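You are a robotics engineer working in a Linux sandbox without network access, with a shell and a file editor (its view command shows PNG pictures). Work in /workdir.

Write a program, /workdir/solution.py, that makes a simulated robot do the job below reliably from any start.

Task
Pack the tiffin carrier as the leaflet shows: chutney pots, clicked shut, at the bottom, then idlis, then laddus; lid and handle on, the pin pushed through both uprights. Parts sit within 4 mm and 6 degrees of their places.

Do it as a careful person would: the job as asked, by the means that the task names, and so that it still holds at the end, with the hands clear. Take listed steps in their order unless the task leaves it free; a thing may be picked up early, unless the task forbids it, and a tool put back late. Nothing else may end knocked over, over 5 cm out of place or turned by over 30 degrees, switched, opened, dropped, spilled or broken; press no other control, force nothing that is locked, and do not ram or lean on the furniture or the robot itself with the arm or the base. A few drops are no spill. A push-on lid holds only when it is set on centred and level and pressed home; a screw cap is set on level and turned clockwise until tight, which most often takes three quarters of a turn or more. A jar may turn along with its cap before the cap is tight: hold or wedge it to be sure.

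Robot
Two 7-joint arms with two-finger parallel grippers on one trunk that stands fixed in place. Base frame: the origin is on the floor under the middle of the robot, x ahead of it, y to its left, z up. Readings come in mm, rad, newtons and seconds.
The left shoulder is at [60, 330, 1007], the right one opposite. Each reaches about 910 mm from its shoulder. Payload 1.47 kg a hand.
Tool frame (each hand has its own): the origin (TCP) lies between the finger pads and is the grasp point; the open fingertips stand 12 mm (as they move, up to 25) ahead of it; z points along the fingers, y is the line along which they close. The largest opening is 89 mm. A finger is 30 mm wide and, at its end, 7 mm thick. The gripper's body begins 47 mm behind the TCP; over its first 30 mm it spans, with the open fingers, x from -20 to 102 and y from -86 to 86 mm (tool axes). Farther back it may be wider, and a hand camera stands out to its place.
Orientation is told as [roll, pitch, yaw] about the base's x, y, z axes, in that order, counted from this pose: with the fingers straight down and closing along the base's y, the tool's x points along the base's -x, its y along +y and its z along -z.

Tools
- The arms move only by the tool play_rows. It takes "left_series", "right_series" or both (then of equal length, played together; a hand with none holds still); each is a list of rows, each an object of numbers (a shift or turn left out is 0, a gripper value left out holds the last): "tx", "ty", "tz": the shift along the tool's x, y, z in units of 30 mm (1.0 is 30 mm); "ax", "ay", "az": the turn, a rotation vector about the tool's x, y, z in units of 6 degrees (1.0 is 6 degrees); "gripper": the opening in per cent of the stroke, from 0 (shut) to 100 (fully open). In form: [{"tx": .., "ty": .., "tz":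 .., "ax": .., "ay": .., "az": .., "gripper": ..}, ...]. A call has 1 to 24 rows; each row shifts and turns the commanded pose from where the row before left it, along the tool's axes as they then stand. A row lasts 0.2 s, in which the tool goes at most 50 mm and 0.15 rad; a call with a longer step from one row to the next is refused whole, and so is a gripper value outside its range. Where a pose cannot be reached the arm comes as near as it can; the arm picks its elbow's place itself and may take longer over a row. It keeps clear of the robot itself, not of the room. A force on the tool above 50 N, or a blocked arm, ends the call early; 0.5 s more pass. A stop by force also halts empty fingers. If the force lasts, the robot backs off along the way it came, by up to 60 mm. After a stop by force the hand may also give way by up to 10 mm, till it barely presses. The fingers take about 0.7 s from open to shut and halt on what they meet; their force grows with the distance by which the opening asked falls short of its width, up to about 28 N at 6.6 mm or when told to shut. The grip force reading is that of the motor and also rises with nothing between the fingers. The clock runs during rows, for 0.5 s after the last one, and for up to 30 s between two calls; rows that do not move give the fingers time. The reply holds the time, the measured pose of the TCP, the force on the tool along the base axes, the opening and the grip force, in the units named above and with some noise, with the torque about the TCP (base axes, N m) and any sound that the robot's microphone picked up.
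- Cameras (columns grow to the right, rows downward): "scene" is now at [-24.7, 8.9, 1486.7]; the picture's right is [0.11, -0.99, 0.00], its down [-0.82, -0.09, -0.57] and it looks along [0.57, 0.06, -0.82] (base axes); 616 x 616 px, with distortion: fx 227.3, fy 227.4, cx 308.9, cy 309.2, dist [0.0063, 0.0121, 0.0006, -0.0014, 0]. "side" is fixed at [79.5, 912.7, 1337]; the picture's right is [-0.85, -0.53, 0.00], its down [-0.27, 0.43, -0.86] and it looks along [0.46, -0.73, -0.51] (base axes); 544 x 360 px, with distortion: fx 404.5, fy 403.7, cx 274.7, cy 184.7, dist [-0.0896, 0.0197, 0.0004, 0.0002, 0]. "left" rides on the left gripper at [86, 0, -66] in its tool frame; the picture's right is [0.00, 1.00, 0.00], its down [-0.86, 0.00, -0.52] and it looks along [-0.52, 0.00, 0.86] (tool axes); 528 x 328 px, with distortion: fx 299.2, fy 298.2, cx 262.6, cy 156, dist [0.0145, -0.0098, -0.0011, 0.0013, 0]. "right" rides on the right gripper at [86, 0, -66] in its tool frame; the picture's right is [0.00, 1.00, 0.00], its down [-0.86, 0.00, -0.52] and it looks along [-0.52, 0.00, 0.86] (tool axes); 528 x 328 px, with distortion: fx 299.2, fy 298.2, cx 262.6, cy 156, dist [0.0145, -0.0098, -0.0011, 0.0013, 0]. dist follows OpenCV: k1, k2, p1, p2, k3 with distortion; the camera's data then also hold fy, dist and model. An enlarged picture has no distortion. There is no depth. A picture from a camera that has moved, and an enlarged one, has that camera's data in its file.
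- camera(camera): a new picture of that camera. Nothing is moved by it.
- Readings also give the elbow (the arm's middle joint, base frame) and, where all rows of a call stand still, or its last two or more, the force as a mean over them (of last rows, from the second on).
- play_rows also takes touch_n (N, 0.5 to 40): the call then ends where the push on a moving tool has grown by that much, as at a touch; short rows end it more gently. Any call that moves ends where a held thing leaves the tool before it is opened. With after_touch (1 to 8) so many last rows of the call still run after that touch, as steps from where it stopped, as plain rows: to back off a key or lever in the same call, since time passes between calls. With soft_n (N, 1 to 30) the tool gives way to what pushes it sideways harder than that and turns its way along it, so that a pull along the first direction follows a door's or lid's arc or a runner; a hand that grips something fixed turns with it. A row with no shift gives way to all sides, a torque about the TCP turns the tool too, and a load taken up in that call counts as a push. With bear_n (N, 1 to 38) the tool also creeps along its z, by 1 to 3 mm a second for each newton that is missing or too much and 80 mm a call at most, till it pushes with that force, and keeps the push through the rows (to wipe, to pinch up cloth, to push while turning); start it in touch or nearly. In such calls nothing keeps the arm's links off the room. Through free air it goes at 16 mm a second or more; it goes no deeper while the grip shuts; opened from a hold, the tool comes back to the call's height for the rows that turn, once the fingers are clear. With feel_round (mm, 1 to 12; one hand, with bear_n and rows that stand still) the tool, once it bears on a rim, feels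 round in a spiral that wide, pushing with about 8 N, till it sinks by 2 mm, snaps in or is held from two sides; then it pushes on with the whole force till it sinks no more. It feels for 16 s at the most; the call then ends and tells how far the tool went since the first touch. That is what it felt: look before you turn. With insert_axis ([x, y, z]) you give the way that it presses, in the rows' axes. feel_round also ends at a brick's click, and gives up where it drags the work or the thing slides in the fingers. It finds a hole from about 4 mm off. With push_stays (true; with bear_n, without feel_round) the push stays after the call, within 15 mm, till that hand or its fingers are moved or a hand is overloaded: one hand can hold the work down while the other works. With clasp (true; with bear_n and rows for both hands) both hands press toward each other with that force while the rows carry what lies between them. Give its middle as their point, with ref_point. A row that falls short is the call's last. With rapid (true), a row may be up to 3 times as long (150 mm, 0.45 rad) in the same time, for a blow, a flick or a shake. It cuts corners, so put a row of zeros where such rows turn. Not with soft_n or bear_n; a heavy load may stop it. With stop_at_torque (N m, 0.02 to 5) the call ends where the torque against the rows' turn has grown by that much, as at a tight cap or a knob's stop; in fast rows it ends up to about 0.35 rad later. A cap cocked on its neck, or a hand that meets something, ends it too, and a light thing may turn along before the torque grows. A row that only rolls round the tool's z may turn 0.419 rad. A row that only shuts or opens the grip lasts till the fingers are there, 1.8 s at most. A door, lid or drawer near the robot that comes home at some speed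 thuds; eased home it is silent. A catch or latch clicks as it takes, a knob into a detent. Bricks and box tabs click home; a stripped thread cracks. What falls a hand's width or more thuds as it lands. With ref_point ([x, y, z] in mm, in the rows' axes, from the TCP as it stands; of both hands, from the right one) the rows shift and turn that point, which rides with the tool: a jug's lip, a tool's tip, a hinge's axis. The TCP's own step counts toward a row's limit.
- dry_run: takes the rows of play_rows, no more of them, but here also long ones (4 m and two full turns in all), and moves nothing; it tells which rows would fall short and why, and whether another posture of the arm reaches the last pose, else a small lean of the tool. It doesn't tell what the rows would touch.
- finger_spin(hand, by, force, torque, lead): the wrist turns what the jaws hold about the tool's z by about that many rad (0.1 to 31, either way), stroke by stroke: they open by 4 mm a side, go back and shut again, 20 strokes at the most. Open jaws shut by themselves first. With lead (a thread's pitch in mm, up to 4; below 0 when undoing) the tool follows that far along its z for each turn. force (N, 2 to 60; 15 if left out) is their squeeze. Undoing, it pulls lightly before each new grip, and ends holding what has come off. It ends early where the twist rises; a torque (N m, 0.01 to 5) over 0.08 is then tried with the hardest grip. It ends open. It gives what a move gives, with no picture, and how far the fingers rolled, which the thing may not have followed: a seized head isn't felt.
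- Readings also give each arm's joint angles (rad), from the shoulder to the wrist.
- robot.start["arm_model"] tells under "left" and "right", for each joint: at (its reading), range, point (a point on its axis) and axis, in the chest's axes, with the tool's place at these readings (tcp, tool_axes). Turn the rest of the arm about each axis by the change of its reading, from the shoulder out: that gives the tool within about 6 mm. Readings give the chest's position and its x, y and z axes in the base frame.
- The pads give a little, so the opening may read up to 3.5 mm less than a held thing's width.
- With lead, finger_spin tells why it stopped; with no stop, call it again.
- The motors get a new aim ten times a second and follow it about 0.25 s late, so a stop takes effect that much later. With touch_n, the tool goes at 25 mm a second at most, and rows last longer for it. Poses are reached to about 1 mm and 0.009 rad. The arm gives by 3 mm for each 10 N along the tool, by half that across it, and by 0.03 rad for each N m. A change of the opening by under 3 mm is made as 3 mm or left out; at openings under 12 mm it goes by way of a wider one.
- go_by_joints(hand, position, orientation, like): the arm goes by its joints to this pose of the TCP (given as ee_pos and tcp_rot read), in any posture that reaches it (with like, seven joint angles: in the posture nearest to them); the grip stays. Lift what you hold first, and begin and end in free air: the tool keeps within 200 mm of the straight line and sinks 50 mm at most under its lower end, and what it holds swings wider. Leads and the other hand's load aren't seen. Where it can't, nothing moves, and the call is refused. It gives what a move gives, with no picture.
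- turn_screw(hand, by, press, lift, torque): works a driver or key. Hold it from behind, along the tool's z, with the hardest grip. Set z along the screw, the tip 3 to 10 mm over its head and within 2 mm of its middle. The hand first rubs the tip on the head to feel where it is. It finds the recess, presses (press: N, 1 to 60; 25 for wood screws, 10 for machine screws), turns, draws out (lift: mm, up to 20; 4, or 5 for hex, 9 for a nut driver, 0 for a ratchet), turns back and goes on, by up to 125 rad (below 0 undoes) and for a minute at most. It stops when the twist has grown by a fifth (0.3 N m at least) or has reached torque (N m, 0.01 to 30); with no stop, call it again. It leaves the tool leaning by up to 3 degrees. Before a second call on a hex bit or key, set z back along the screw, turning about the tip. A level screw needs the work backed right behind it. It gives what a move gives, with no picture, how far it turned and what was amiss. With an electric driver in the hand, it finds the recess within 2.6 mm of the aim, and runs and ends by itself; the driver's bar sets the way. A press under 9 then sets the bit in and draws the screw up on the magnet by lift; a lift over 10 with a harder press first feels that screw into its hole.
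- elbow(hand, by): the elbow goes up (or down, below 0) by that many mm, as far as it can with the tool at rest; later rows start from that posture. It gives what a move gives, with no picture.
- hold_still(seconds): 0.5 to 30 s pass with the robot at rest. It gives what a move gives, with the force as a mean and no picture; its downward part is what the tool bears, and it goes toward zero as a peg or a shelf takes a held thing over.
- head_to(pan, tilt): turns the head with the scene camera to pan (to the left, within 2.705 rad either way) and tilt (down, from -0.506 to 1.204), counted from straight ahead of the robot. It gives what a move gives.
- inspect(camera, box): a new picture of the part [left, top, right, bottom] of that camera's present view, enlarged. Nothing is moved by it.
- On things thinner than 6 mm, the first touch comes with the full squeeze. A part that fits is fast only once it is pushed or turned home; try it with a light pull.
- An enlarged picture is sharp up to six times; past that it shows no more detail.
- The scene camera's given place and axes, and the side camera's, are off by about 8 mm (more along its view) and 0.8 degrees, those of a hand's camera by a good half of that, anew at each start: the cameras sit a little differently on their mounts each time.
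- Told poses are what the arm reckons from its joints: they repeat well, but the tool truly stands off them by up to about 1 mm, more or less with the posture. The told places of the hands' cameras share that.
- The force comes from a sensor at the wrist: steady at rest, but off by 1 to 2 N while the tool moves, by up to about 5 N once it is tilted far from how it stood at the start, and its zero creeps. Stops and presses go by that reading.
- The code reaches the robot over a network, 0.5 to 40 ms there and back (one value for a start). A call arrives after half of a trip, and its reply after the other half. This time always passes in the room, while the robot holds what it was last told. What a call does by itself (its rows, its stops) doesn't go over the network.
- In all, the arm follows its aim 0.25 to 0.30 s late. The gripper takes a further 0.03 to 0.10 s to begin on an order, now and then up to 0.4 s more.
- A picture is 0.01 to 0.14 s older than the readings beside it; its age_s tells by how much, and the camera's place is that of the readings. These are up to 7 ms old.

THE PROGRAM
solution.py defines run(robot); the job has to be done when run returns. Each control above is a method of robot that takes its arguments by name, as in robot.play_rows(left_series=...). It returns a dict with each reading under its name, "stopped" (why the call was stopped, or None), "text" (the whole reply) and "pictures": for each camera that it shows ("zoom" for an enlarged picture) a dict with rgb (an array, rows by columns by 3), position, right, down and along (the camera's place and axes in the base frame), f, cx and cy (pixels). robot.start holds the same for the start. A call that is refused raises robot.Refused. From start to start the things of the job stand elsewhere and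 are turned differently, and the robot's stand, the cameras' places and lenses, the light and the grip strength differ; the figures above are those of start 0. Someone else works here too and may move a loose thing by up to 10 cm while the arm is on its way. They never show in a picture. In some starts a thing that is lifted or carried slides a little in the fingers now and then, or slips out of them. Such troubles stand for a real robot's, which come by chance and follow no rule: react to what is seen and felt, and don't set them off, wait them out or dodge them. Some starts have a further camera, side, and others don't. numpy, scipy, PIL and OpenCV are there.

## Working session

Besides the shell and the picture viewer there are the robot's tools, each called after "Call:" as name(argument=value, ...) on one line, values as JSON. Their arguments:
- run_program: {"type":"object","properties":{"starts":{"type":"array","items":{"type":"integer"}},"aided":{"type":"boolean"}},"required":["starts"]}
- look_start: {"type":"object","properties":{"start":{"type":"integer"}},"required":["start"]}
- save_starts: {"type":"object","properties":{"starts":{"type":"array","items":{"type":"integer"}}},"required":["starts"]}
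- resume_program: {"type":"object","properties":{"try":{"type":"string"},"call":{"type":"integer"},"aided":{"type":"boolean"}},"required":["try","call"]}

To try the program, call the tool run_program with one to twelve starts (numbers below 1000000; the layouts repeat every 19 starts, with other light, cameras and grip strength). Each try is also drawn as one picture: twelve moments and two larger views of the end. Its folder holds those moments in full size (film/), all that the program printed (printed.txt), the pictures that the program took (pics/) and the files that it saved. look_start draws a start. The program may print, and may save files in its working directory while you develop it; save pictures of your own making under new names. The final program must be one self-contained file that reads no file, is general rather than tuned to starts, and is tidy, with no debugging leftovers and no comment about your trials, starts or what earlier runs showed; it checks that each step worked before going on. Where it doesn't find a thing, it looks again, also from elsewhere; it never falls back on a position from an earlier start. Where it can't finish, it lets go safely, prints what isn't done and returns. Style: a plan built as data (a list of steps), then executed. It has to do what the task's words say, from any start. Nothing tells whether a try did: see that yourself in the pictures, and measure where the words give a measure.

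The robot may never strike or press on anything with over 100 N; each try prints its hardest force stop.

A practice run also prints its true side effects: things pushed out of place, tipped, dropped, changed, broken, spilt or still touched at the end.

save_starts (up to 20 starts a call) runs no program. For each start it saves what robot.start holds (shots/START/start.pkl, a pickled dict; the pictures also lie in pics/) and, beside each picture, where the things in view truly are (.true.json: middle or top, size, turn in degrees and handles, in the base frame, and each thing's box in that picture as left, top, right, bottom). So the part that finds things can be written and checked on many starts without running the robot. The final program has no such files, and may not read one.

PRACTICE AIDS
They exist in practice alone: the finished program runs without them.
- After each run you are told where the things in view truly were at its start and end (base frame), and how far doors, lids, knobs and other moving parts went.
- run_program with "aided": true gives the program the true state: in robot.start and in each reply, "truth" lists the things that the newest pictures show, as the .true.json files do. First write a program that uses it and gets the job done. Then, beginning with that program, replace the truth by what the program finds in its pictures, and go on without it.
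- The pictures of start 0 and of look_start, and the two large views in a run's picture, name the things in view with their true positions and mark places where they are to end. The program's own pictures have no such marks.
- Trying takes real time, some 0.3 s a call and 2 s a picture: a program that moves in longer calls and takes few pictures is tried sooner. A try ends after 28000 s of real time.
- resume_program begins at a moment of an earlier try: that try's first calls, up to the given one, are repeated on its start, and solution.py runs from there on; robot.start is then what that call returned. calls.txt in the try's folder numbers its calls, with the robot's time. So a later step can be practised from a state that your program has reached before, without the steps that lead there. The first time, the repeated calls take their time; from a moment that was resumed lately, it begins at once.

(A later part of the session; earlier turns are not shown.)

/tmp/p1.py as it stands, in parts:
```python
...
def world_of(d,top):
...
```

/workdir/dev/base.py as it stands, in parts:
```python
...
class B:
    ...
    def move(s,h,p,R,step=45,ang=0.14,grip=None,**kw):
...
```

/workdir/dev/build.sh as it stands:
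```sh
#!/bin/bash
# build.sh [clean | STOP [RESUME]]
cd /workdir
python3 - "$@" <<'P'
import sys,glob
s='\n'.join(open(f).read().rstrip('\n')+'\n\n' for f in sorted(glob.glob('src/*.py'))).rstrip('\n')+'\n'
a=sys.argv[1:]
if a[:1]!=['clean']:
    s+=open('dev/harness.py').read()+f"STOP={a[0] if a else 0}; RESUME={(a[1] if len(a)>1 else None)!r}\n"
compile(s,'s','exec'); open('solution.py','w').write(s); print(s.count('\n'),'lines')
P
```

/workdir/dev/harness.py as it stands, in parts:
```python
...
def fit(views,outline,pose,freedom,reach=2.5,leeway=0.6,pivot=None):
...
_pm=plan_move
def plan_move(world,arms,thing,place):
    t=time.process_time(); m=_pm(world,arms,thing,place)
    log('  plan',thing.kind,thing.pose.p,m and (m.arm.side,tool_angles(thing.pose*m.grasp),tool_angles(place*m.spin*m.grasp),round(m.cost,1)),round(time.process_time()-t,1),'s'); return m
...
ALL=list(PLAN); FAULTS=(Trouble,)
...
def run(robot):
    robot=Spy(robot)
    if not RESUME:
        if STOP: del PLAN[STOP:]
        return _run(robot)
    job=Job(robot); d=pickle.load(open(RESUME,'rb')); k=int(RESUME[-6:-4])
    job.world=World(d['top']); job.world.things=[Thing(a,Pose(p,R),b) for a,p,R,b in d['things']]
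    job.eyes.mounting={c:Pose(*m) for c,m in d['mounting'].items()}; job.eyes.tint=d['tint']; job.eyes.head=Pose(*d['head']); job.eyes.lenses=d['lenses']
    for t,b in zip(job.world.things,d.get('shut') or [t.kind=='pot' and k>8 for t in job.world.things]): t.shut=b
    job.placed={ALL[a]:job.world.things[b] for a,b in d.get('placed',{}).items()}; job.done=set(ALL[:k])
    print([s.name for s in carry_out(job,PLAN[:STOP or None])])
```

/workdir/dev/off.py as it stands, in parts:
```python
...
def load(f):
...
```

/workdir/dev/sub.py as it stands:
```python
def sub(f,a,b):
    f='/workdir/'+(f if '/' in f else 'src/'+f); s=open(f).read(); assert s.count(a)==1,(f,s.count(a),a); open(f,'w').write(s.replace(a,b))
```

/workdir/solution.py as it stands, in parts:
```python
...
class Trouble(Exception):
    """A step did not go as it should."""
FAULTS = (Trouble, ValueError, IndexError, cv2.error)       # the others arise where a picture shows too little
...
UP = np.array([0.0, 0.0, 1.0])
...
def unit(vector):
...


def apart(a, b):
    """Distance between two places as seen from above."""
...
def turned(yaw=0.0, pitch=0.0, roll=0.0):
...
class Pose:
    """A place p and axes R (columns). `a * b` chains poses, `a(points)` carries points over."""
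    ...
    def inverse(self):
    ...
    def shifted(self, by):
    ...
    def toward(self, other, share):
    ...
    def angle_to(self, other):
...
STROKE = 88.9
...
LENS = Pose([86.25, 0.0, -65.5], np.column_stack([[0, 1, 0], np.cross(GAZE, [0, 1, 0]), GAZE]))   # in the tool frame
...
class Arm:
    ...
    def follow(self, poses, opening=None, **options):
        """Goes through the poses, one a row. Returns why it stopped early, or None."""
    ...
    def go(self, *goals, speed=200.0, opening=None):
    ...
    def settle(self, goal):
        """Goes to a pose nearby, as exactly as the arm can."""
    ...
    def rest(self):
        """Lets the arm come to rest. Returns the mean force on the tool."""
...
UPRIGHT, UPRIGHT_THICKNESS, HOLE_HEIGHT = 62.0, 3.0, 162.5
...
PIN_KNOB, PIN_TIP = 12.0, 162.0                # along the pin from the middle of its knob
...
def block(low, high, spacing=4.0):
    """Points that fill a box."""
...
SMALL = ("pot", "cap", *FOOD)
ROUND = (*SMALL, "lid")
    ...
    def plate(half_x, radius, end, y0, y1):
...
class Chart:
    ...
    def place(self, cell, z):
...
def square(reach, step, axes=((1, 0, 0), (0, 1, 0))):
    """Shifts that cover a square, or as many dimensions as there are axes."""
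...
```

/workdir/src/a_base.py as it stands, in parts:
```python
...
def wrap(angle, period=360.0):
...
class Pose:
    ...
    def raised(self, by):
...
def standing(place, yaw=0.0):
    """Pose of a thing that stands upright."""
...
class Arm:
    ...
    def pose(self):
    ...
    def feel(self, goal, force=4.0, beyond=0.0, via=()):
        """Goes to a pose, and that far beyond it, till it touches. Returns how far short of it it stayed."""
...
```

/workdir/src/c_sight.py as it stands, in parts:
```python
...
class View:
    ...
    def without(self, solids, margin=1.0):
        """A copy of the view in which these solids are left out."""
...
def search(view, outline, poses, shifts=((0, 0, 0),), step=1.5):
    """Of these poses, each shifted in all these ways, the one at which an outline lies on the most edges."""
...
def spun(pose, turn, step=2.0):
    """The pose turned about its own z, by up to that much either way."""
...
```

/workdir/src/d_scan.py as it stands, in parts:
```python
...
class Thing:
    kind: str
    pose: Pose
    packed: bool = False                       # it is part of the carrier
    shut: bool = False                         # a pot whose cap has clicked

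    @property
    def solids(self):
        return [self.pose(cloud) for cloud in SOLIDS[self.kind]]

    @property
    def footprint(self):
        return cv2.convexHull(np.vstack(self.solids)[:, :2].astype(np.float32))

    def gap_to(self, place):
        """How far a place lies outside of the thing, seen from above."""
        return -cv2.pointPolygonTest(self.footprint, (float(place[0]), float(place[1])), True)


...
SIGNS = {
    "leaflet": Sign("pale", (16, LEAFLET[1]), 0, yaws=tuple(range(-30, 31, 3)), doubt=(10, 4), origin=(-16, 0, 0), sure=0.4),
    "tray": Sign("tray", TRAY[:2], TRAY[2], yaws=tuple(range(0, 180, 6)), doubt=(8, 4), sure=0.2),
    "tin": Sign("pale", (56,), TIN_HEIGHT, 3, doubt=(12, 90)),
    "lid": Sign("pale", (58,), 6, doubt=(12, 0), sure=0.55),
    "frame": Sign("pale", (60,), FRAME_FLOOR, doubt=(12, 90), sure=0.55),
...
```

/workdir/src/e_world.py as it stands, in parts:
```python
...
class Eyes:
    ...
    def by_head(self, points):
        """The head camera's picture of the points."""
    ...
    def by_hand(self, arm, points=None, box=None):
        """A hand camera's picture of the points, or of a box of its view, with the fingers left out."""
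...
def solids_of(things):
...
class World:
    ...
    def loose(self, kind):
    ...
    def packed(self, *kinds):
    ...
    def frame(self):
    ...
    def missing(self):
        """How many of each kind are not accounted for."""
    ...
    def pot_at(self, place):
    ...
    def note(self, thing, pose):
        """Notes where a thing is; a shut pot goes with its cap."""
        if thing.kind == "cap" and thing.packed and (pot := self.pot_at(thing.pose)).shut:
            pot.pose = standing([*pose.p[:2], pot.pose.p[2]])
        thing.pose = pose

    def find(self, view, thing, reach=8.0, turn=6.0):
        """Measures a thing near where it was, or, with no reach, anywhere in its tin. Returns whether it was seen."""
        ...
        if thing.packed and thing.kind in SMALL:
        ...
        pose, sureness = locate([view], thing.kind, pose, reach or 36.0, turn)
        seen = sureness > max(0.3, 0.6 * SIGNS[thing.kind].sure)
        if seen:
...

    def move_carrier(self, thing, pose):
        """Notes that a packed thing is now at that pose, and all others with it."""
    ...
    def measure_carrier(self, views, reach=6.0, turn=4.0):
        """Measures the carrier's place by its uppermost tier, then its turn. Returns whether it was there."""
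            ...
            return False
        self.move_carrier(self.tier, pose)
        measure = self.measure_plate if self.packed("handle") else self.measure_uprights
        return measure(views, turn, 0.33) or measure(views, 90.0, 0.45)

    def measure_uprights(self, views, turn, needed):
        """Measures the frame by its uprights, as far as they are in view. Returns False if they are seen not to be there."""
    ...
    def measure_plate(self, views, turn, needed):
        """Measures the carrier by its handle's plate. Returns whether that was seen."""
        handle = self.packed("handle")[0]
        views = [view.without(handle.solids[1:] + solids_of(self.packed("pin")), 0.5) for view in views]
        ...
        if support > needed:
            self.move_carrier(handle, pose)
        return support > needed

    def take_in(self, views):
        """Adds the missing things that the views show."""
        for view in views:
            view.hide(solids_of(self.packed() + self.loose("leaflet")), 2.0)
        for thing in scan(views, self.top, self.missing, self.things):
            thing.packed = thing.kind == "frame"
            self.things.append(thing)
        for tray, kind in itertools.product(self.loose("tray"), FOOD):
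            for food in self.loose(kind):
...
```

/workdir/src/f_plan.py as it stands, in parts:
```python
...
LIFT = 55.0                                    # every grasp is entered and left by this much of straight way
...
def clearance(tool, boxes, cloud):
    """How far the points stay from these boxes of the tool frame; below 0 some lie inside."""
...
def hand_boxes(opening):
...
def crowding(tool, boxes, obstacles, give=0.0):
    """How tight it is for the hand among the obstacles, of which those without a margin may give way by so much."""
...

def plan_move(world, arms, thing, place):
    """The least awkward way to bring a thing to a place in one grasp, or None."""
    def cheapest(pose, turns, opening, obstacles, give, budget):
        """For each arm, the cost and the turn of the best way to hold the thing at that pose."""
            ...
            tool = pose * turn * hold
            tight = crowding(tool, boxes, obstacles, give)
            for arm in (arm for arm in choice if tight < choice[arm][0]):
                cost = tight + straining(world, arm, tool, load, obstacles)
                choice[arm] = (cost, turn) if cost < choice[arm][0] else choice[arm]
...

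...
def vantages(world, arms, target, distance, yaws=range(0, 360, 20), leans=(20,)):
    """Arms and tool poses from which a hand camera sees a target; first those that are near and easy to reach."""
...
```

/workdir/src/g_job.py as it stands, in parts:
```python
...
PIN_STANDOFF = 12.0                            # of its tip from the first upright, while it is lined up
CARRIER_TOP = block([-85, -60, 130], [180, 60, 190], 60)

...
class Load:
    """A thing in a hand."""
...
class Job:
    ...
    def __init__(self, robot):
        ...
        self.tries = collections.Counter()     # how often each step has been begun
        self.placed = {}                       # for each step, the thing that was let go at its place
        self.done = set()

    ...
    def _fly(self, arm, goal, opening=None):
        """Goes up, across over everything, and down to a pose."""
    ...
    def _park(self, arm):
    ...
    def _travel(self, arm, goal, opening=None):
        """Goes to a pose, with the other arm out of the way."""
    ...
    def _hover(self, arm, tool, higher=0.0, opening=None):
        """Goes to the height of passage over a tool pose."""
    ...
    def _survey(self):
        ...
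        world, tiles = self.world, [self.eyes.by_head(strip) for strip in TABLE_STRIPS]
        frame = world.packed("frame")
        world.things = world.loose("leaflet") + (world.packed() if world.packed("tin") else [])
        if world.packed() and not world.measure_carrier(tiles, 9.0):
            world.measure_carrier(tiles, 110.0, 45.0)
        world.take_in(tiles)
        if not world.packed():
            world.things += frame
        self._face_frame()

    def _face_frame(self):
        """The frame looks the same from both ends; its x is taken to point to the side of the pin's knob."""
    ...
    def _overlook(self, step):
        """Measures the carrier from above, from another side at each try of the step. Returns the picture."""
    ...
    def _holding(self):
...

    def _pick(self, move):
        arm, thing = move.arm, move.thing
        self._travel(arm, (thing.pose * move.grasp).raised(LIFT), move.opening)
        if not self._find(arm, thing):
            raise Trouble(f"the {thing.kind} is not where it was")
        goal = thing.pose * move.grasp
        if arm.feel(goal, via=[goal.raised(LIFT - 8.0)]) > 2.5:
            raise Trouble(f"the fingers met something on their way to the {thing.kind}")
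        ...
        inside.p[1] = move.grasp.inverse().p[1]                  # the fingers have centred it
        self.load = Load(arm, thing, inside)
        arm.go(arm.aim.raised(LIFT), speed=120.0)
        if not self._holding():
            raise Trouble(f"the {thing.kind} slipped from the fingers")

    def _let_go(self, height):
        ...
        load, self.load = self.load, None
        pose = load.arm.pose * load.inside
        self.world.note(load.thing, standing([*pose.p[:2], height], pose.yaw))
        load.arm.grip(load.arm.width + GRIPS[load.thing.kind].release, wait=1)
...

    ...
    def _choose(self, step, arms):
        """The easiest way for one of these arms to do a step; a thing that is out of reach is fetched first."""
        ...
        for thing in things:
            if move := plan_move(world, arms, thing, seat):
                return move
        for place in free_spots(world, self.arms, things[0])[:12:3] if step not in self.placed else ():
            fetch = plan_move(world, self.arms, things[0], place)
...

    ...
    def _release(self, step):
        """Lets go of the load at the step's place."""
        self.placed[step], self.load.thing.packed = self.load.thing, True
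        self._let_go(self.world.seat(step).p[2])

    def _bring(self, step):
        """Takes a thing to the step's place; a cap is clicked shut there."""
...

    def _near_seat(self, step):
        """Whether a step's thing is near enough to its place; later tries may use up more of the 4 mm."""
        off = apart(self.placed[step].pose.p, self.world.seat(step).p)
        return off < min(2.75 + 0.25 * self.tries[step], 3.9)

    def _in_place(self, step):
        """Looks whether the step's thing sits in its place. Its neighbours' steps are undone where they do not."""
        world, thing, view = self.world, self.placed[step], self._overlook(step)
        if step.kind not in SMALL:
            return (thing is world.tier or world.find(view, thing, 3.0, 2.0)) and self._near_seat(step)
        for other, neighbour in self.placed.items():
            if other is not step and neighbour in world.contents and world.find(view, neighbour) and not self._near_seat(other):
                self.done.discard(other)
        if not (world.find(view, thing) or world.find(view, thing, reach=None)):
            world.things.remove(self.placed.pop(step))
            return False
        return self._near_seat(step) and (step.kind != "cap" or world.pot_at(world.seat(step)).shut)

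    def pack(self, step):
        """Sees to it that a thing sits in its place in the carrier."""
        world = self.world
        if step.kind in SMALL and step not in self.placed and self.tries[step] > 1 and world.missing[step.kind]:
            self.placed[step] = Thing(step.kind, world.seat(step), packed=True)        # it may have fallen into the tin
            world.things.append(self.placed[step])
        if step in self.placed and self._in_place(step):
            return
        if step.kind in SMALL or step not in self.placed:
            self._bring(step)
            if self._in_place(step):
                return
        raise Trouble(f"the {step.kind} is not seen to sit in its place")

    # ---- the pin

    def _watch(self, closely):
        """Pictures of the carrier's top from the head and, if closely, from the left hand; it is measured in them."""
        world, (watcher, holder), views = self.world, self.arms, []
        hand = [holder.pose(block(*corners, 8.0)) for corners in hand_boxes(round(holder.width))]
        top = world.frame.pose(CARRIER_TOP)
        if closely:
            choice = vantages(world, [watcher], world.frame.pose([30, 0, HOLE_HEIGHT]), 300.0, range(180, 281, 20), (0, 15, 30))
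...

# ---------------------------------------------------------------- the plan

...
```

View /tmp/a.png

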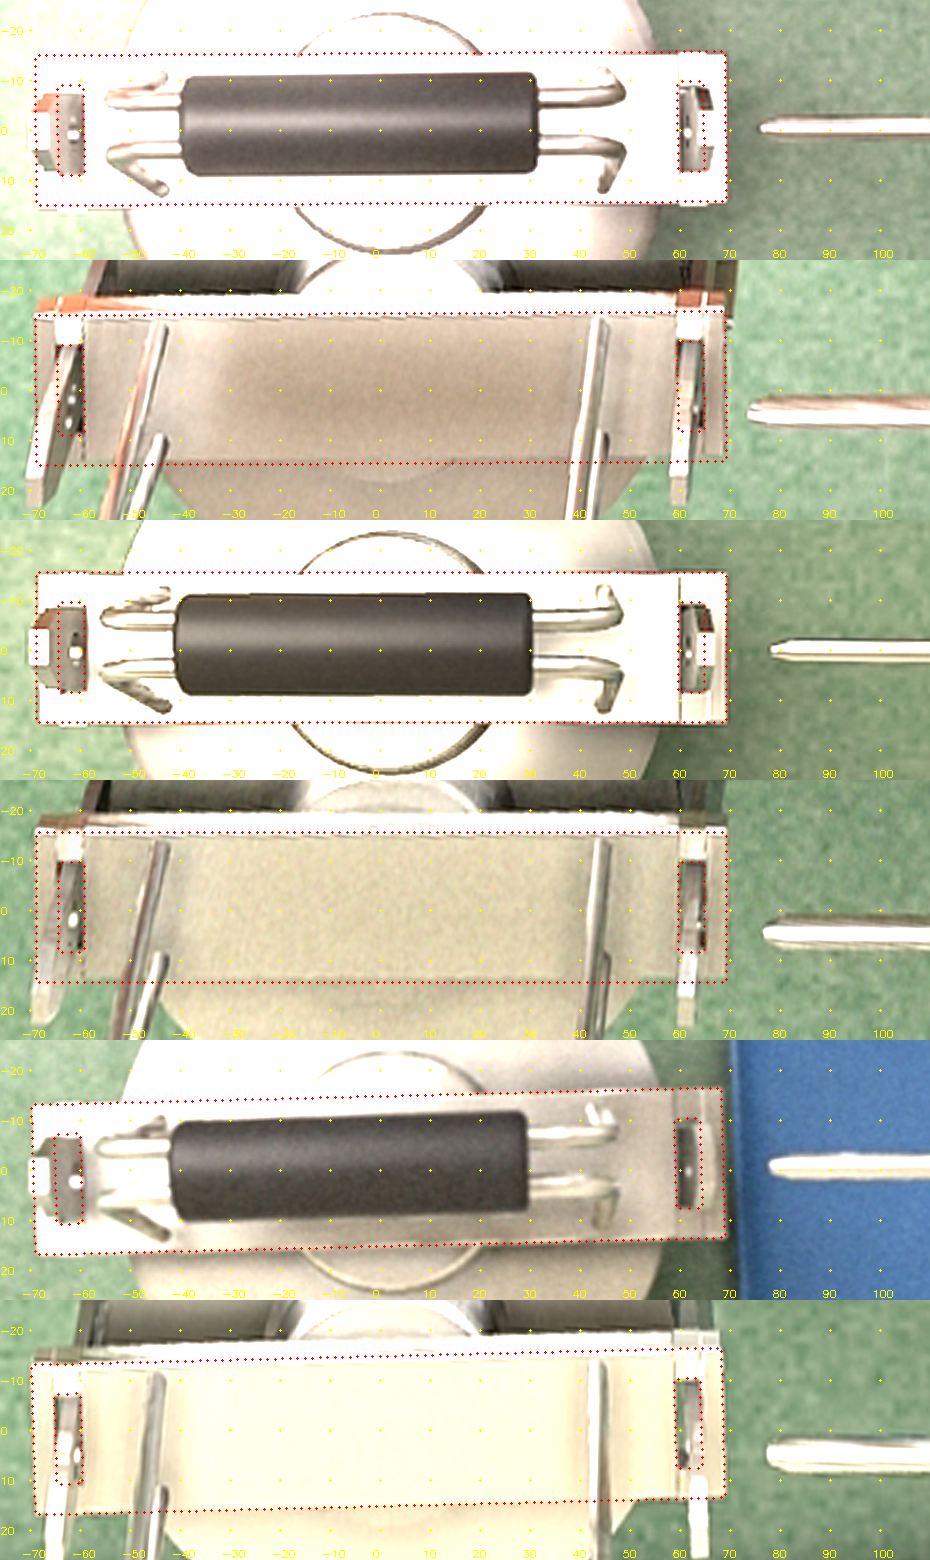

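```bash
cd /workdir; grep -n "=====\|TROUBLE\|CHECK\|check\|plan " runs/040_start46/log.txt | sed -n 4,42p | cut -c1-150; grep -n "CHECK\|check" runs/040_start50/log.txt | sed -n 1,12p | cut -c1-150
cat > /tmp/p3.py <<'P'
exec(open('/tmp/p1.py').read().split("if __name__")[0])
for run in sorted(glob.glob('/workdir/runs/040_*')):
  out=[]
  for k in (3,11,15):
    if not os.path.exists(f'{run}/state{k:02d}.pkl'): continue
    st=pickle.load(open(f'{run}/state{k:02d}.pkl','rb')); f=f"{run}/v/{st['call']:03d}"; v=load(f); d=pickle.load(open(f+'.pkl','rb')); w=world_of(d,st['top'])
    ok=w.measure_carrier([v]); t=w.tier; vv=v.without(w.frame.solids[1:],0.5)
    p=search(vv,lug_outline,spun(t.pose,40,1.0)); p,su,sh=fit([vv],lug_outline,p,(0,0,0,0,0,3),1.5); p0,su0,_=fit([vv],lug_outline,standing(t.pose.p,w.frame.pose.yaw),(0,0,0,0,0,1),1.5)
    out.append('%s %.1f su %.2f sh %.2f | %.1f %.2f'%(ok,wrap(p.yaw-w.frame.pose.yaw,180),su,sh,wrap(p0.yaw-w.frame.pose.yaw,180),su0))
  print(run[-2:],out)
P
python3 /tmp/p3.py
```

```text
66:!!! TROUBLE the right hand was stopped on its way: stopped in row 8 (right hand): the arm was blocked; the commanded pose is now the measured one
67:===== 0 look at the table try 2 call 48 t 66.6 cpu 3
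69:!!! TROUBLE the right hand was stopped on its way: stopped in row 3 (right hand): the arm was blocked (upper arm on something outside); the command
70:===== 0 look at the table try 3 call 49 t 68.5 cpu 3
141:===== 1 stand the frame within reach try 0 call 101 t 132.5 cpu 21
169:===== 2 put tin 1 in the frame try 0 call 117 t 170.4 cpu 21
170:  plan tin [673.6 300.9 739.9] ('left', array([-106.2,    0. ,    0. ]), array([73.1,  0. ,  0. ]), np.float64(2.2)) 0.3 s
213:  CHECK put tin 1 in the frame seen [ 0.8 -0.4  0. ] TRUE [1. 0. 0.] yaw 0.0 tilt 0 
214:===== 3 pack pot 1 try 0 call 143 t 218.8 cpu 22
215:  plan pot [557.   44.4 739.9] None 3.5 s
216:  plan pot [545.6 238.5 739.9] None 3.5 s
217:  plan pot [474.6 216.1 739.9] ('left', array([135.,   0.,   0.]), array([178.5,   0. ,   0. ]), np.float64(3.3)) 2.4 s
262:  CHECK pack pot 1 seen [ 0.6 -0.3  0. ] TRUE [ 0.5 -1.   0. ] yaw 39.0 tilt 0 
263:===== 4 pack pot 2 try 0 call 169 t 262.8 cpu 33
264:  plan pot [545.6 238.5 739.9] ('left', array([135.,   8.,   0.]), array([-61.5,   8. ,   0. ]), np.float64(10.9)) 3.3 s
309:  check pack pot 1 seen [0. 1. 0.] TRUE [ 0.5 -1.   0. ] yaw 39.0 tilt 0 
311:  CHECK pack pot 2 seen [-0.2 -0.7  0. ] TRUE [0.4 1.  0. ] yaw -22.0 tilt 0 
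312:===== 5 pack pot 3 try 0 call 195 t 304.8 cpu 37
313:  plan pot [557.   44.4 739.9] ('left', array([-120.,   12.,    0.]), array([58.5, 12. , -0. ]), np.float64(13.3)) 3.3 s
322:!!! TROUBLE the fingers met something on their way to the pot
323:===== 5 pack pot 3 try 1 call 200 t 315.7 cpu 41
333:  plan pot [557.5  44.2 739.9] ('left', array([-105.,    8.,    0.]), array([56.4,  8. ,  0. ]), np.float64(10.5)) 3.3 s
379:  check pack pot 1 seen [ 0.9 -0.1  0. ] TRUE [0.4 1.  0. ] yaw 40.0 tilt 0 
381:  check pack pot 2 seen [ 0.2 -0.5  0. ] TRUE [ 0.8 -0.3  0. ] yaw -21.0 tilt 0 
383:  CHECK pack pot 3 seen [0.  0.6 0. ] TRUE [-0.5  0.5  0. ] yaw -87.0 tilt 0 
384:===== 6 click on cap 1 try 0 call 234 t 374.6 cpu 52
385:  plan cap [471.5  80.  739.9] ('left', array([-150.,    0.,    0.]), array([178.6,   0. ,   0. ]), np.float64(6.5)) 2.5 s
440:  check pack pot 2 seen [0.2 0.4 0. ] TRUE [ 0.8 -0.3  0. ] yaw -21.0 tilt 0 
442:  check pack pot 3 seen [0.4 0.6 0. ] TRUE [-0.5  0.5  0. ] yaw -87.0 tilt 0 
444:  CHECK click on cap 1 seen [0.5 0.3 0. ] TRUE [  0.4   1.  -25. ] yaw 40.0 tilt 0 
445:===== 7 click on cap 2 try 0 call 268 t 423.1 cpu 56
446:  plan cap [409.1 311.9 739.9] ('left', array([180., -12.,   0.]), array([118.5, -12. ,   0. ]), np.float64(10.5)) 2.4 s
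500:  check pack pot 3 seen [0.  0.7 0. ] TRUE [-0.5  0.5  0. ] yaw -87.0 tilt 0 
502:  check click on cap 1 seen [0.9 0.9 0. ] TRUE [  0.4   1.  -25. ] yaw 40.0 tilt 0 
504:  CHECK click on cap 2 seen [-0.3 -0.5  0. ] TRUE [  0.8  -0.3 -25. ] yaw -21.0 tilt 0 
505:===== 8 click on cap 3 try 0 call 301 t 468.6 cpu 59
506:  plan cap [495.3 376.6 739.9] ('left', array([180.,  -8.,   0.]), array([-121.5,   -8. ,    0. ]), np.float64(11.2)) 2.5 s
560:  check pack pot 3 seen [11.7  5.8  0. ] TRUE [-2.1 -0.5  0. ] yaw -88.0 tilt 0 FAR
562:  check click on cap 1 seen [1. 0. 0.] TRUE [  0.4   1.  -25. ] yaw 40.0 tilt 0 
140:  CHECK put tin 1 in the frame seen [1.5 0.4 0. ] TRUE [2. 1. 0.] yaw -0.0 tilt 0 
187:  CHECK pack pot 1 seen [0.8 0.3 0. ] TRUE [ 1.4 -2.   0. ] yaw 63.0 tilt 0 
234:  check pack pot 1 seen [ 0.5 -0.3  0. ] TRUE [ 1.4 -2.   0. ] yaw 63.0 tilt 0 
236:  CHECK pack pot 2 seen [ 1.  -0.2  0. ] TRUE [-0.9 -0.4  0. ] yaw -28.0 tilt 0 
283:  check pack pot 1 seen [-0.   0.4  0. ] TRUE [ 1.4 -2.   0. ] yaw 63.0 tilt 0 
285:  check pack pot 2 seen [ 1.8 -0.8  0. ] TRUE [-0.9 -0.4  0. ] yaw -28.0 tilt 0 
287:  CHECK pack pot 3 seen [1.3 0.3 0. ] TRUE [2.5 2.4 0. ] yaw -1.0 tilt 0 
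345:  check pack pot 2 seen [1.1 0.1 0. ] TRUE [-0.9 -0.4  0. ] yaw -28.0 tilt 0 
347:  check pack pot 3 seen [1. 1. 0.] TRUE [2.5 2.4 0. ] yaw -1.0 tilt 0 
349:  CHECK click on cap 1 seen [-0.7  0.1  0. ] TRUE [  0.4  -1.  -25. ] yaw 63.0 tilt 0 
418:  check pack pot 3 seen [1.3 0.8 0. ] TRUE [0.8 0.8 0. ] yaw -2.0 tilt 0 
420:  check click on cap 1 seen [-0.5  0.1  0. ] TRUE [  0.4   0.5 -25. ] yaw 62.0 tilt 0 
41 ['True -0.4 su 0.73 sh 0.36 | -0.4 0.71', 'True 0.8 su 0.55 sh 0.43 | 0.6 0.57', 'True 0.6 su 0.50 sh 0.43 | 0.5 0.46']
46 ['True 0.4 su 0.64 sh 0.44 | 0.4 0.65']
47 ['True 2.0 su 0.92 sh 0.52 | 1.6 0.72', 'True 2.7 su 0.69 sh 0.55 | 0.8 0.39', 'True 0.8 su 0.73 sh 0.51 | 0.5 0.72']
48 ['True -0.1 su 0.96 sh 0.50 | -0.1 0.96', 'True -18.4 su 0.26 sh 0.93 | -0.2 0.57', 'True 0.2 su 0.71 sh 0.51 | 0.2 0.71']
50 ['True -0.0 su 0.85 sh 0.42 | -0.0 0.85', 'True 0.5 su 0.74 sh 0.68 | 0.4 0.72', 'True -0.2 su 0.74 sh 0.48 | -0.1 0.74']
51 ['True 19.8 su 0.49 sh 0.90 | -0.3 0.33', 'True 0.5 su 0.80 sh 0.57 | 0.5 0.80', 'True 0.8 su 0.83 sh 0.63 | 0.7 0.82']
```

```bash
cd /workdir; sed -n '524,562p' runs/040_start46/log.txt | cut -c1-175
```

```text
314 PIC left
314 PIC aim [ 0.  -0.2 -0.6]
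    fit rim [549.  139.4 743.9] yaw 88.4 tilt 0.0 d [ 0.1 -0.1  0. ] sup 0.76 share 0.63 ERR tin [-0.  -0.6 -0.1] 0 tilt 0
    fit upright [548.8 138.4 739.9] yaw -91.5 tilt 0.0 d [ 0.4 -0.2  0. ] sup 0.94 share 0.20 ERR frame [-0.2 -0.6 -0.1] 0 tilt 0
315 play l 5  t 492.2 [537.2 118.7 852.3] [-121.8   -8.     0.3] F [0.2 0.  0.2] w 50.0 28.0 E221,348,1256 
316 hold [0.3, 0.1, 0.1] 27.7 [0.3, 0.3, -0.8] 0.1 
317 PIC left
317 PIC aim [ 0.   0.2 -0.4]
    held cap moved [-0.1  0.   0. ] turn [ 0.  0. -0.] sure 0.90  WAS 
318 hold [0.3, 0.1, 0.2] 27.9 [0.3, 0.6, -0.9] 0.1 
319 PIC left
319 PIC aim [ 0.   0.1 -0.4]
    fit rim [549.4 139.8 743.9] yaw 88.4 tilt 0.0 d [-0.  -0.1  0. ] sup 0.82 share 0.59 ERR tin [ 0.4 -0.2 -0.1] 0 tilt 0
    fit upright [548.9 138.  739.9] yaw -91.5 tilt 0.0 d [-0.1 -1.1  0. ] sup 0.92 share 0.05 ERR frame [-0.1 -1.  -0.1] 0 tilt 0
320 hold [0.2, 0.2, 0.2] 27.6 [0.0, 0.4, -0.9] 0.1 
321 PIC left
321 PIC aim [ 0.   0.2 -0.4]
    fit pot [533.8 113.7 747.9] yaw 163.8 tilt 0.0 d [-0.2 -0.5  0. ] sup 0.91 share 0.73 ERR pot [-0.2 -0.3 -0.1] -17 tilt 0
322 play l 1  t 496.6 [538.  121.7 847.5] [-121.6   -7.8    0.1] F [0.4 0.1 0.3] w 50.0 28.1 E224,350,1255 
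323 play l 14 {'touch_n': 4.0} t 499.9 [536.4 119.5 798.8] [-121.7   -7.7    0. ] F [0.4 0.2 0.9] w 50.0 27.7 E245,349,1238 ['stopped in row 11 ']
    short 0.8
324 play l 4  t 501.3 [536.6 119.5 798.5] [-121.7   -7.9    0.2] F [0.2 0.3 8.7] w 50.0 27.9 E245,349,1238 
325 play l 4  t 502.7 [536.7 119.7 798.1] [-121.8   -7.9    0.7] F [ 0.2 -0.6 16.3] w 50.0 28.1 E245,350,1239 
326 play l 4  t 504.0 [536.5 119.9 798. ] [-121.8   -7.9    0.8] F [ 0.7 -0.3 17.5] w 50.0 27.8 E245,350,1239 
327 play l 4  t 505.4 [536.1 120.  797.2] [-121.8   -7.8    0.9] F [ 1.6 -0.3 19.1] w 50.0 27.7 E245,350,1239 ['heard: snap']
328 play l 7  t 507.4 [536.6 119.9 797.9] [-121.7   -8.    -0.1] F [ 0.1  0.3 -0.3] w 50.0 27.7 E246,349,1238 
329 play l 2  t 508.6 [536.6 119.9 798. ] [-121.7   -8.    -0.1] F [0.2 0.2 0.3] w 53.5 0.1 E246,349,1238 
330 play l 5  t 510.1 [536.6 120.  853.3] [-121.7   -8.     0. ] F [0.3 0.2 0.2] w 53.5 0.0 E219,345,1258 
331 play l 5  t 511.7 [536.6 119.6 959.9] [-121.7   -8.    -0.1] F [0.4 0.1 0. ] w 53.5 0.0 E180,338,1278 
332 play l 6  t 513.5 [ 545.1  131.7 1024.4] [-119.8   19.9    0.1] F [0.3 0.4 0.2] w 88.8 0.0 E159,310,1287 
333 hold [0.0, 0.2, 0.4] 0.2 [0.4, 0.4, -0.8] 0.1 
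334 PIC left
334 PIC aim [ 0.3 -0.4  0.4]
    fit rim [549.2 139.4 743.9] yaw 88.4 tilt 0.0 d [-0.2  0.1  0. ] sup 0.90 share 1.00 ERR tin [ 0.2 -0.6 -0.1] 0 tilt 0
    fit upright [548.8 138.1 739.9] yaw -91.4 tilt 0.0 d [ 0.1 -0.5  0. ] sup 0.80 share 1.00 ERR frame [-0.2 -0.9 -0.1] 1 tilt 0
    fit pot [532.6 101.1 747.9] yaw 163.9 tilt 0.0 d [-3.7 -4.1  0. ] sup 0.32 share 0.26 ERR pot [ -1.4 -14.9  -0.1] -16 tilt 0
  check pack pot 3 seen [11.7  5.8  0. ] TRUE [-2.1 -0.5  0. ] yaw -88.0 tilt 0 FAR
    fit cap [579.8 138.7 772.9] yaw -31.3 tilt 0.0 d [-0.5  0.1  0. ] sup 0.73 share 1.00 ERR pot [ 0.8 -0.3 24.9] 21 tilt 0
  check click on cap 1 seen [1. 0. 0.] TRUE [  0.4   1.  -25. ] yaw 40.0 tilt 0 
```

```bash
cd /workdir; python3 - <<'P'
exec(open('dev/sub.py').read())
# world
sub('e_world.py','(pot := self.pot_at(thing.pose)).shut','(pot := self.pot_at(pose)).shut')
sub('e_world.py','''    def find(self, view, thing, reach=8.0, turn=6.0):''','''    def find(self, view, thing, reach=8.0, turn=6.0, needed=0.3):''')
sub('e_world.py','seen = sureness > max(0.3, 0.6 * SIGNS','seen = sureness > max(needed, 0.6 * SIGNS')
sub('e_world.py','''        self.move_carrier(self.tier, pose)
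        measure = self.measure_plate if self.packed("handle") else self.measure_uprights
        return measure(views, turn, 0.33) or measure(views, 90.0, 0.45)
''','''        self.move_carrier(self.tier, pose)
        by_plate = any(handle.checked for handle in self.packed("handle"))
        measure, views = (self.measure_plate, views) if by_plate else (self.measure_uprights, bared)
        return measure(views, turn, 0.32) or measure(views, 90.0, 0.45)
''')
sub('e_world.py','''        """Measures the carrier by its handle's plate. Returns whether that was seen."""
        handle = self.packed("handle")[0]''','''        """Measures the carrier by its handle's plate, whose slots hold the uprights. Returns whether that was seen."""
        handle, frame = self.packed("handle")[0], self.frame''')
sub('e_world.py','''            self.move_carrier(handle, pose)
        return support > needed
''','''            self.move_carrier(handle, pose)
            frame.pose = standing([*pose.p[:2], self.z], frame.pose.yaw + wrap(pose.yaw - frame.pose.yaw, 180))
        return support > needed

    def measure_lugs(self, view):
        """Measures how the uppermost tin is turned."""
        tin, view = self.tier, view.without(self.frame.solids[1:], 0.5)
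        near, far = (fit([view], lug_outline, pose, (0, 0, 0, 0, 0, 2), 1.5)
                     for pose in (tin.pose, search(view, lug_outline, spun(tin.pose, 45.0, 1.0))))
        tin.pose = (far if far[1] > max(near[1] + 0.1, 0.4) else near)[0]
''')
sub('d_scan.py','''    shut: bool = False ''','''    checked: bool = False                      # it has been seen to sit in its place there
    shut: bool = False ''')
# plan
sub('f_plan.py','''def plan_move(world, arms, thing, place):
    """The least awkward way to bring a thing to a place in one grasp, or None."""
''','''def plan_move(world, arms, thing, place, failed=()):
    """The least awkward way to bring a thing to a place in one grasp, or None; it shuns tool poses that have failed."""
''')
sub('f_plan.py','''            tight = crowding(tool, boxes, obstacles, give)
''','''            tight = crowding(tool, boxes, obstacles, give)
            tight += sum(2.0 for other in failed if apart(tool.p, other.p) < 20.0 and tool.angle_to(other) < 7.0)
''')
# job
sub('g_job.py','''        self.placed = {}  ''','''        self.poses = collections.defaultdict(list)                  # the tool poses at which each step has been tried
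        self.placed = {}  ''')
sub('g_job.py','''        frame = world.packed("frame")
        world.things = world.loose("leaflet") + (world.packed() if world.packed("tin") else [])
        if world.packed() and not world.measure_carrier(tiles, 9.0):
            world.measure_carrier(tiles, 110.0, 45.0)
        world.take_in(tiles)
        if not world.packed():
            world.things += frame
        self._face_frame()
''','''        frame, world.things = world.frame, world.loose("leaflet") + world.packed()
        if not world.measure_carrier(tiles, 9.0):
            if world.packed("tin"):
                world.measure_carrier(tiles, 110.0, 45.0)
            else:
                world.things.remove(frame)     # the bare frame is told from the lid and the tins by the scan
        world.take_in(tiles)
        if not world.packed():
            world.things.append(frame)
        self._face_frame()
''')
sub('g_job.py','''        self.load = Load(arm, thing, inside)
''','''        self.load, thing.packed = Load(arm, thing, inside), thing.packed and thing.kind in SMALL
''')
sub('g_job.py','''        pose = load.arm.pose * load.inside
        self.world.note(''','''        pose, load.thing.packed = load.arm.pose * load.inside, load.thing in self.placed.values()
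        self.world.note(''')
sub('g_job.py','''        self.placed[step], self.load.thing.packed = self.load.thing, True
''','''        self.placed[step] = self.load.thing
''')
sub('g_job.py','''            if move := plan_move(world, arms, thing, seat):
                return move
        for place''','''            if move := plan_move(world, arms, thing, seat, self.poses[step]):
                self.poses[step] += [thing.pose * move.grasp, seat * move.spin * move.grasp]
                return move
        for place''')
s=open('src/g_job.py').read()
a=s.index('    def _near_seat('); b=s.index('# ---------------------------------------------------------------- the plan')
new='''    def _near_seat(self, step):
        """Whether a step's thing is near enough to its place; later tries may use up more of the 4 mm."""
        pose, seat = self.placed[step].pose, self.world.seat(step)
        askew = 0.0 if step.kind in ROUND else abs(wrap(pose.yaw - seat.yaw, 180))
        return apart(pose.p, seat.p) < min(2.75 + 0.25 * self.tries[step], 3.9) and askew < 5.0

    def _in_place(self, step):
        """Looks whether the step's thing sits in its place. Its neighbours' steps are undone where they do not."""
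        world, thing, view = self.world, self.placed[step], self._overlook(step)
        for other, neighbour in self.placed.items():
            if other is not step and neighbour in world.contents and world.find(view, neighbour, needed=0.45):
                if not self._near_seat(other):
                    self.done.discard(other)
        if thing is world.tier:
            if step.kind == "tin":
                world.measure_lugs(view)
        elif not (world.find(view, thing) or step.kind in SMALL and world.find(view, thing, reach=None)):
            if step.kind in SMALL or not thing.packed:
                del self.placed[step]
                world.things = [other for other in world.things if other is not thing]
            return False
        thing.checked = self._near_seat(step) and (step.kind != "cap" or world.pot_at(world.seat(step)).shut)
        return thing.checked

    def pack(self, step):
        """Sees to it that a thing sits in its place in the carrier."""
        world = self.world
        if step.kind in SMALL and step not in self.placed and self.tries[step] > 1 and world.missing[step.kind]:
            self.placed[step] = Thing(step.kind, world.seat(step), packed=True)        # it may have fallen into the tin
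            world.things.append(self.placed[step])
        if step in self.placed and self._in_place(step):
            return
        if step.kind in SMALL or step not in self.placed or self.tries[step] > 2:      # a large part first gets another look
            self._bring(step)
            if self._in_place(step):
                return
        raise Trouble(f"the {step.kind} is not seen to sit in its place")

    # ---- the pin

    def _watch(self, from_above):
        """A picture of the carrier's top, from the left hand or else from the head; the carrier is measured in it."""
        world, (watcher, holder) = self.world, self.arms
        hand = [holder.pose(block(*corners, 8.0)) for corners in hand_boxes(round(holder.width))]
        frame, top = world.frame.pose, world.frame.pose(CARRIER_TOP)
        if from_above:
            choice = vantages(world, [watcher], frame([30, 0, HOLE_HEIGHT]), 300.0, range(180, 281, 20), (0, 15, 30))
            choice = [pose for _, pose in choice if clearance(pose, hand_boxes(STROKE), np.vstack(hand)) > 15.0]
            if not choice:
                raise Trouble("the left hand finds no place to watch the pin from")
            self._fly(watcher, min(choice, key=lambda pose: abs((frame.inverse() * pose)(LENS.p)[1]) // 40.0), STROKE)
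            view = self.eyes.by_hand(watcher, top)
        self._park(watcher)
        view = (view if from_above else self.eyes.by_head(top)).without(hand)
        if not world.measure_carrier([view], 8.0):
            raise Trouble("the carrier is not where it was")
        return view

    def _measure_pin(self):
        """Checks from the side that the pin has not tipped in the fingers, and measures from above how it lies in them."""
        load, view = self.load, self._watch(from_above=False)
        if not self._holding():
            raise Trouble("the pin slipped from the fingers")
        tool, pin = load.arm.pose, load.arm.pose * load.inside
        pins = [Pose(tool.p, pin.R @ turned(pitch=pitch) @ pin.R.T) * pin.shifted(-tool.p) for pitch in np.arange(-12, 12.1, 0.75)]
        level, tipped = (fit([view], shaft_outline, pose, (0, 0, 3, 0, 1, 0))
                         for pose in (pin, search(view, shaft_outline, pins, square(6.0, 1.5, [UP]))))
        if tipped[0].angle_to(pin) > 3.0 and tipped[1] > level[1] + 0.15:
            load.inside = tool.inverse() * tipped[0]
            raise Trouble("the pin has tipped in the fingers")
        view = self._watch(from_above=True)
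        pin = search(view, shaft_outline, spun(pin, 3.0, 0.5), square(3.0, 0.75, [pin.R[:, 1]]), 0.75)
        pin, support, _ = fit([view], pin_outline, pin, (0.3, 2, 0, 0, 0, 2), 1.5)
        if support < 0.25:
            raise Trouble("the pin is not seen clearly")
        load.inside = tool.inverse() * pin

    def _thread(self, arm, start, goal):
        """Pushes the pin gently to its goal, or draws it back if it meets something. Returns whether it is through."""
        length, along, free = np.linalg.norm(goal.p - start.p), unit(goal.p - start.p), arm.rest()
        holes = PIN_STANDOFF + np.array([0.0, 2 * UPRIGHT])
        depths = [depth for depth in np.arange(0, length, 1.5) if depth % 4.5 == 0 or np.abs(depth - holes).min() < 7.0]
        way, stops = [start.toward(goal, depth / length) for depth in [*depths, length]], [-np.inf]
        with contextlib.suppress(*FAULTS):
            for _ in range(5):
                if not arm.follow([pose for pose in way if (pose.p - arm.pose.p) @ along > 0.5], touch_n=2.5):
                    self._watch(from_above=False)
                    return True
                push = (free - arm.rest()) @ along
                stops.append(arm.pose.p @ along)
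                if push > 2.0 or stops[-1] < stops[-2] + 2.0:
                    break
        arm.go(start, speed=60.0)
        return False

    def _insert(self, step):
        """Takes the pin with the right hand and pushes it through, under the eye of the left."""
        def tool(offset):
            return self.world.seat(step) * offset * self.load.inside.inverse()

        arm, drawn = self.arms[1], Pose([step.spot.p[0] - PIN_TIP - UPRIGHT - PIN_STANDOFF, 0, 0])
        self._pick(self._choose(step, [arm]))
        self._hover(arm, tool(drawn), 25.0)
        self._watch(from_above=False)
        self._travel(arm, tool(drawn))
        for pitch in PIN_PITCHES:
            self._measure_pin()
            start = tool(drawn * Pose([0, 0, 0], turned(pitch=pitch)))
            lined_up = np.linalg.norm(start.p - arm.pose.p) < 5.0 and start.angle_to(arm.pose) < 3.0
            arm.settle(start)
            if lined_up and self._thread(arm, start, tool(Pose([0, 0, 0]))):
                return self._release(step)
        raise Trouble("the pin does not go through the uprights")

    def lock(self, step):
        """Sees to it that the pin is through both uprights."""
        if step not in self.placed:
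            self._insert(step)
        self._park(self.arms[1])
        view = self._watch(from_above=True).without(solids_of(self.world.packed("handle"))[1:2])
        seat, pin = self.world.seat(step), self.placed[step]
        pose = search(view, pin_outline, [seat], square(20.0, 1.5, [seat.R[:, 0]]))
        pin.pose, support, _ = fit([view], pin_outline, pose, (5, 1, 0, 0, 0, 1))
        if support < 0.3 or not self._near_seat(step):
            raise Trouble("the pin is not seen to sit in its place")


'''
open('src/g_job.py','w').write(s[:a]+new+s[b:])
sub('g_job.py','''CARRIER_TOP =''','''PIN_PITCHES = (0.0, 0.0, -0.9, 0.9)            # tries with its tip a little higher and lower
CARRIER_TOP =''')
sub('dev/harness.py','''def plan_move(world,arms,thing,place):
    t=time.process_time(); m=_pm(world,arms,thing,place)''','''def plan_move(world,arms,thing,place,failed=()):
    t=time.process_time(); m=_pm(world,arms,thing,place,failed)''')
sub('dev/harness.py','''    job.placed={ALL''','''    for t in job.world.things: t.checked=t.packed
    job.placed={ALL''')
P
dev/build.sh 0; python3 -m pyflakes solution.py 2>/dev/null | head; grep -n "===== 20" runs/040_start{41,48}/log.txt | head -3
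```

```text
2307 lines
runs/040_start41/log.txt:1123:===== 20 push the pin through try 0 call 671 t 1057.6 cpu 93
runs/040_start41/log.txt:1131:===== 20 push the pin through try 1 call 674 t 1061.0 cpu 93
runs/040_start41/log.txt:1145:===== 20 push the pin through try 2 call 681 t 1073.0 cpu 98
```

```bash
cd /workdir; python3 - <<'P'
exec(open('dev/sub.py').read())
sub('g_job.py','''    def _pick(self, move):
        arm, thing''','''    def _grasp(self, move):
        arm, thing''')
sub('g_job.py','''        arm.go(arm.aim.raised(LIFT), speed=120.0)
        if not self._holding():
            raise Trouble(f"the {thing.kind} slipped from the fingers")
''','''
    def _pick(self, move):
        self._grasp(move)
        move.arm.go(move.arm.aim.raised(LIFT), speed=120.0)
        if not self._holding():
            raise Trouble(f"the {move.thing.kind} slipped from the fingers")
''')
sub('g_job.py','''    def lock(self, step):
        """Sees to it that the pin is through both uprights."""
        if step not in self.placed:
            self._insert(step)
''','''    def _slide_pin(self, step):
        """Takes the pin that is in the uprights by its knob again, and slides it to its place."""
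        arm, seat = self.arms[1], self.world.seat(step)
        move = self._choose(step, [arm])
        way = seat.R[:, 0] * ((seat.p - move.thing.pose.p) @ seat.R[:, 0])
        self._grasp(move)
        try:
            arm.feel(arm.aim.shifted(way), 3.0)
        finally:
            self._release(step)

    def lock(self, step):
        """Sees to it that the pin is through both uprights."""
        if step not in self.placed:
            self._insert(step)
        elif self.tries[step] % 2 and not self._near_seat(step):
            self._slide_pin(step)
''')
P
dev/build.sh 0
```

```text
2323 lines
```

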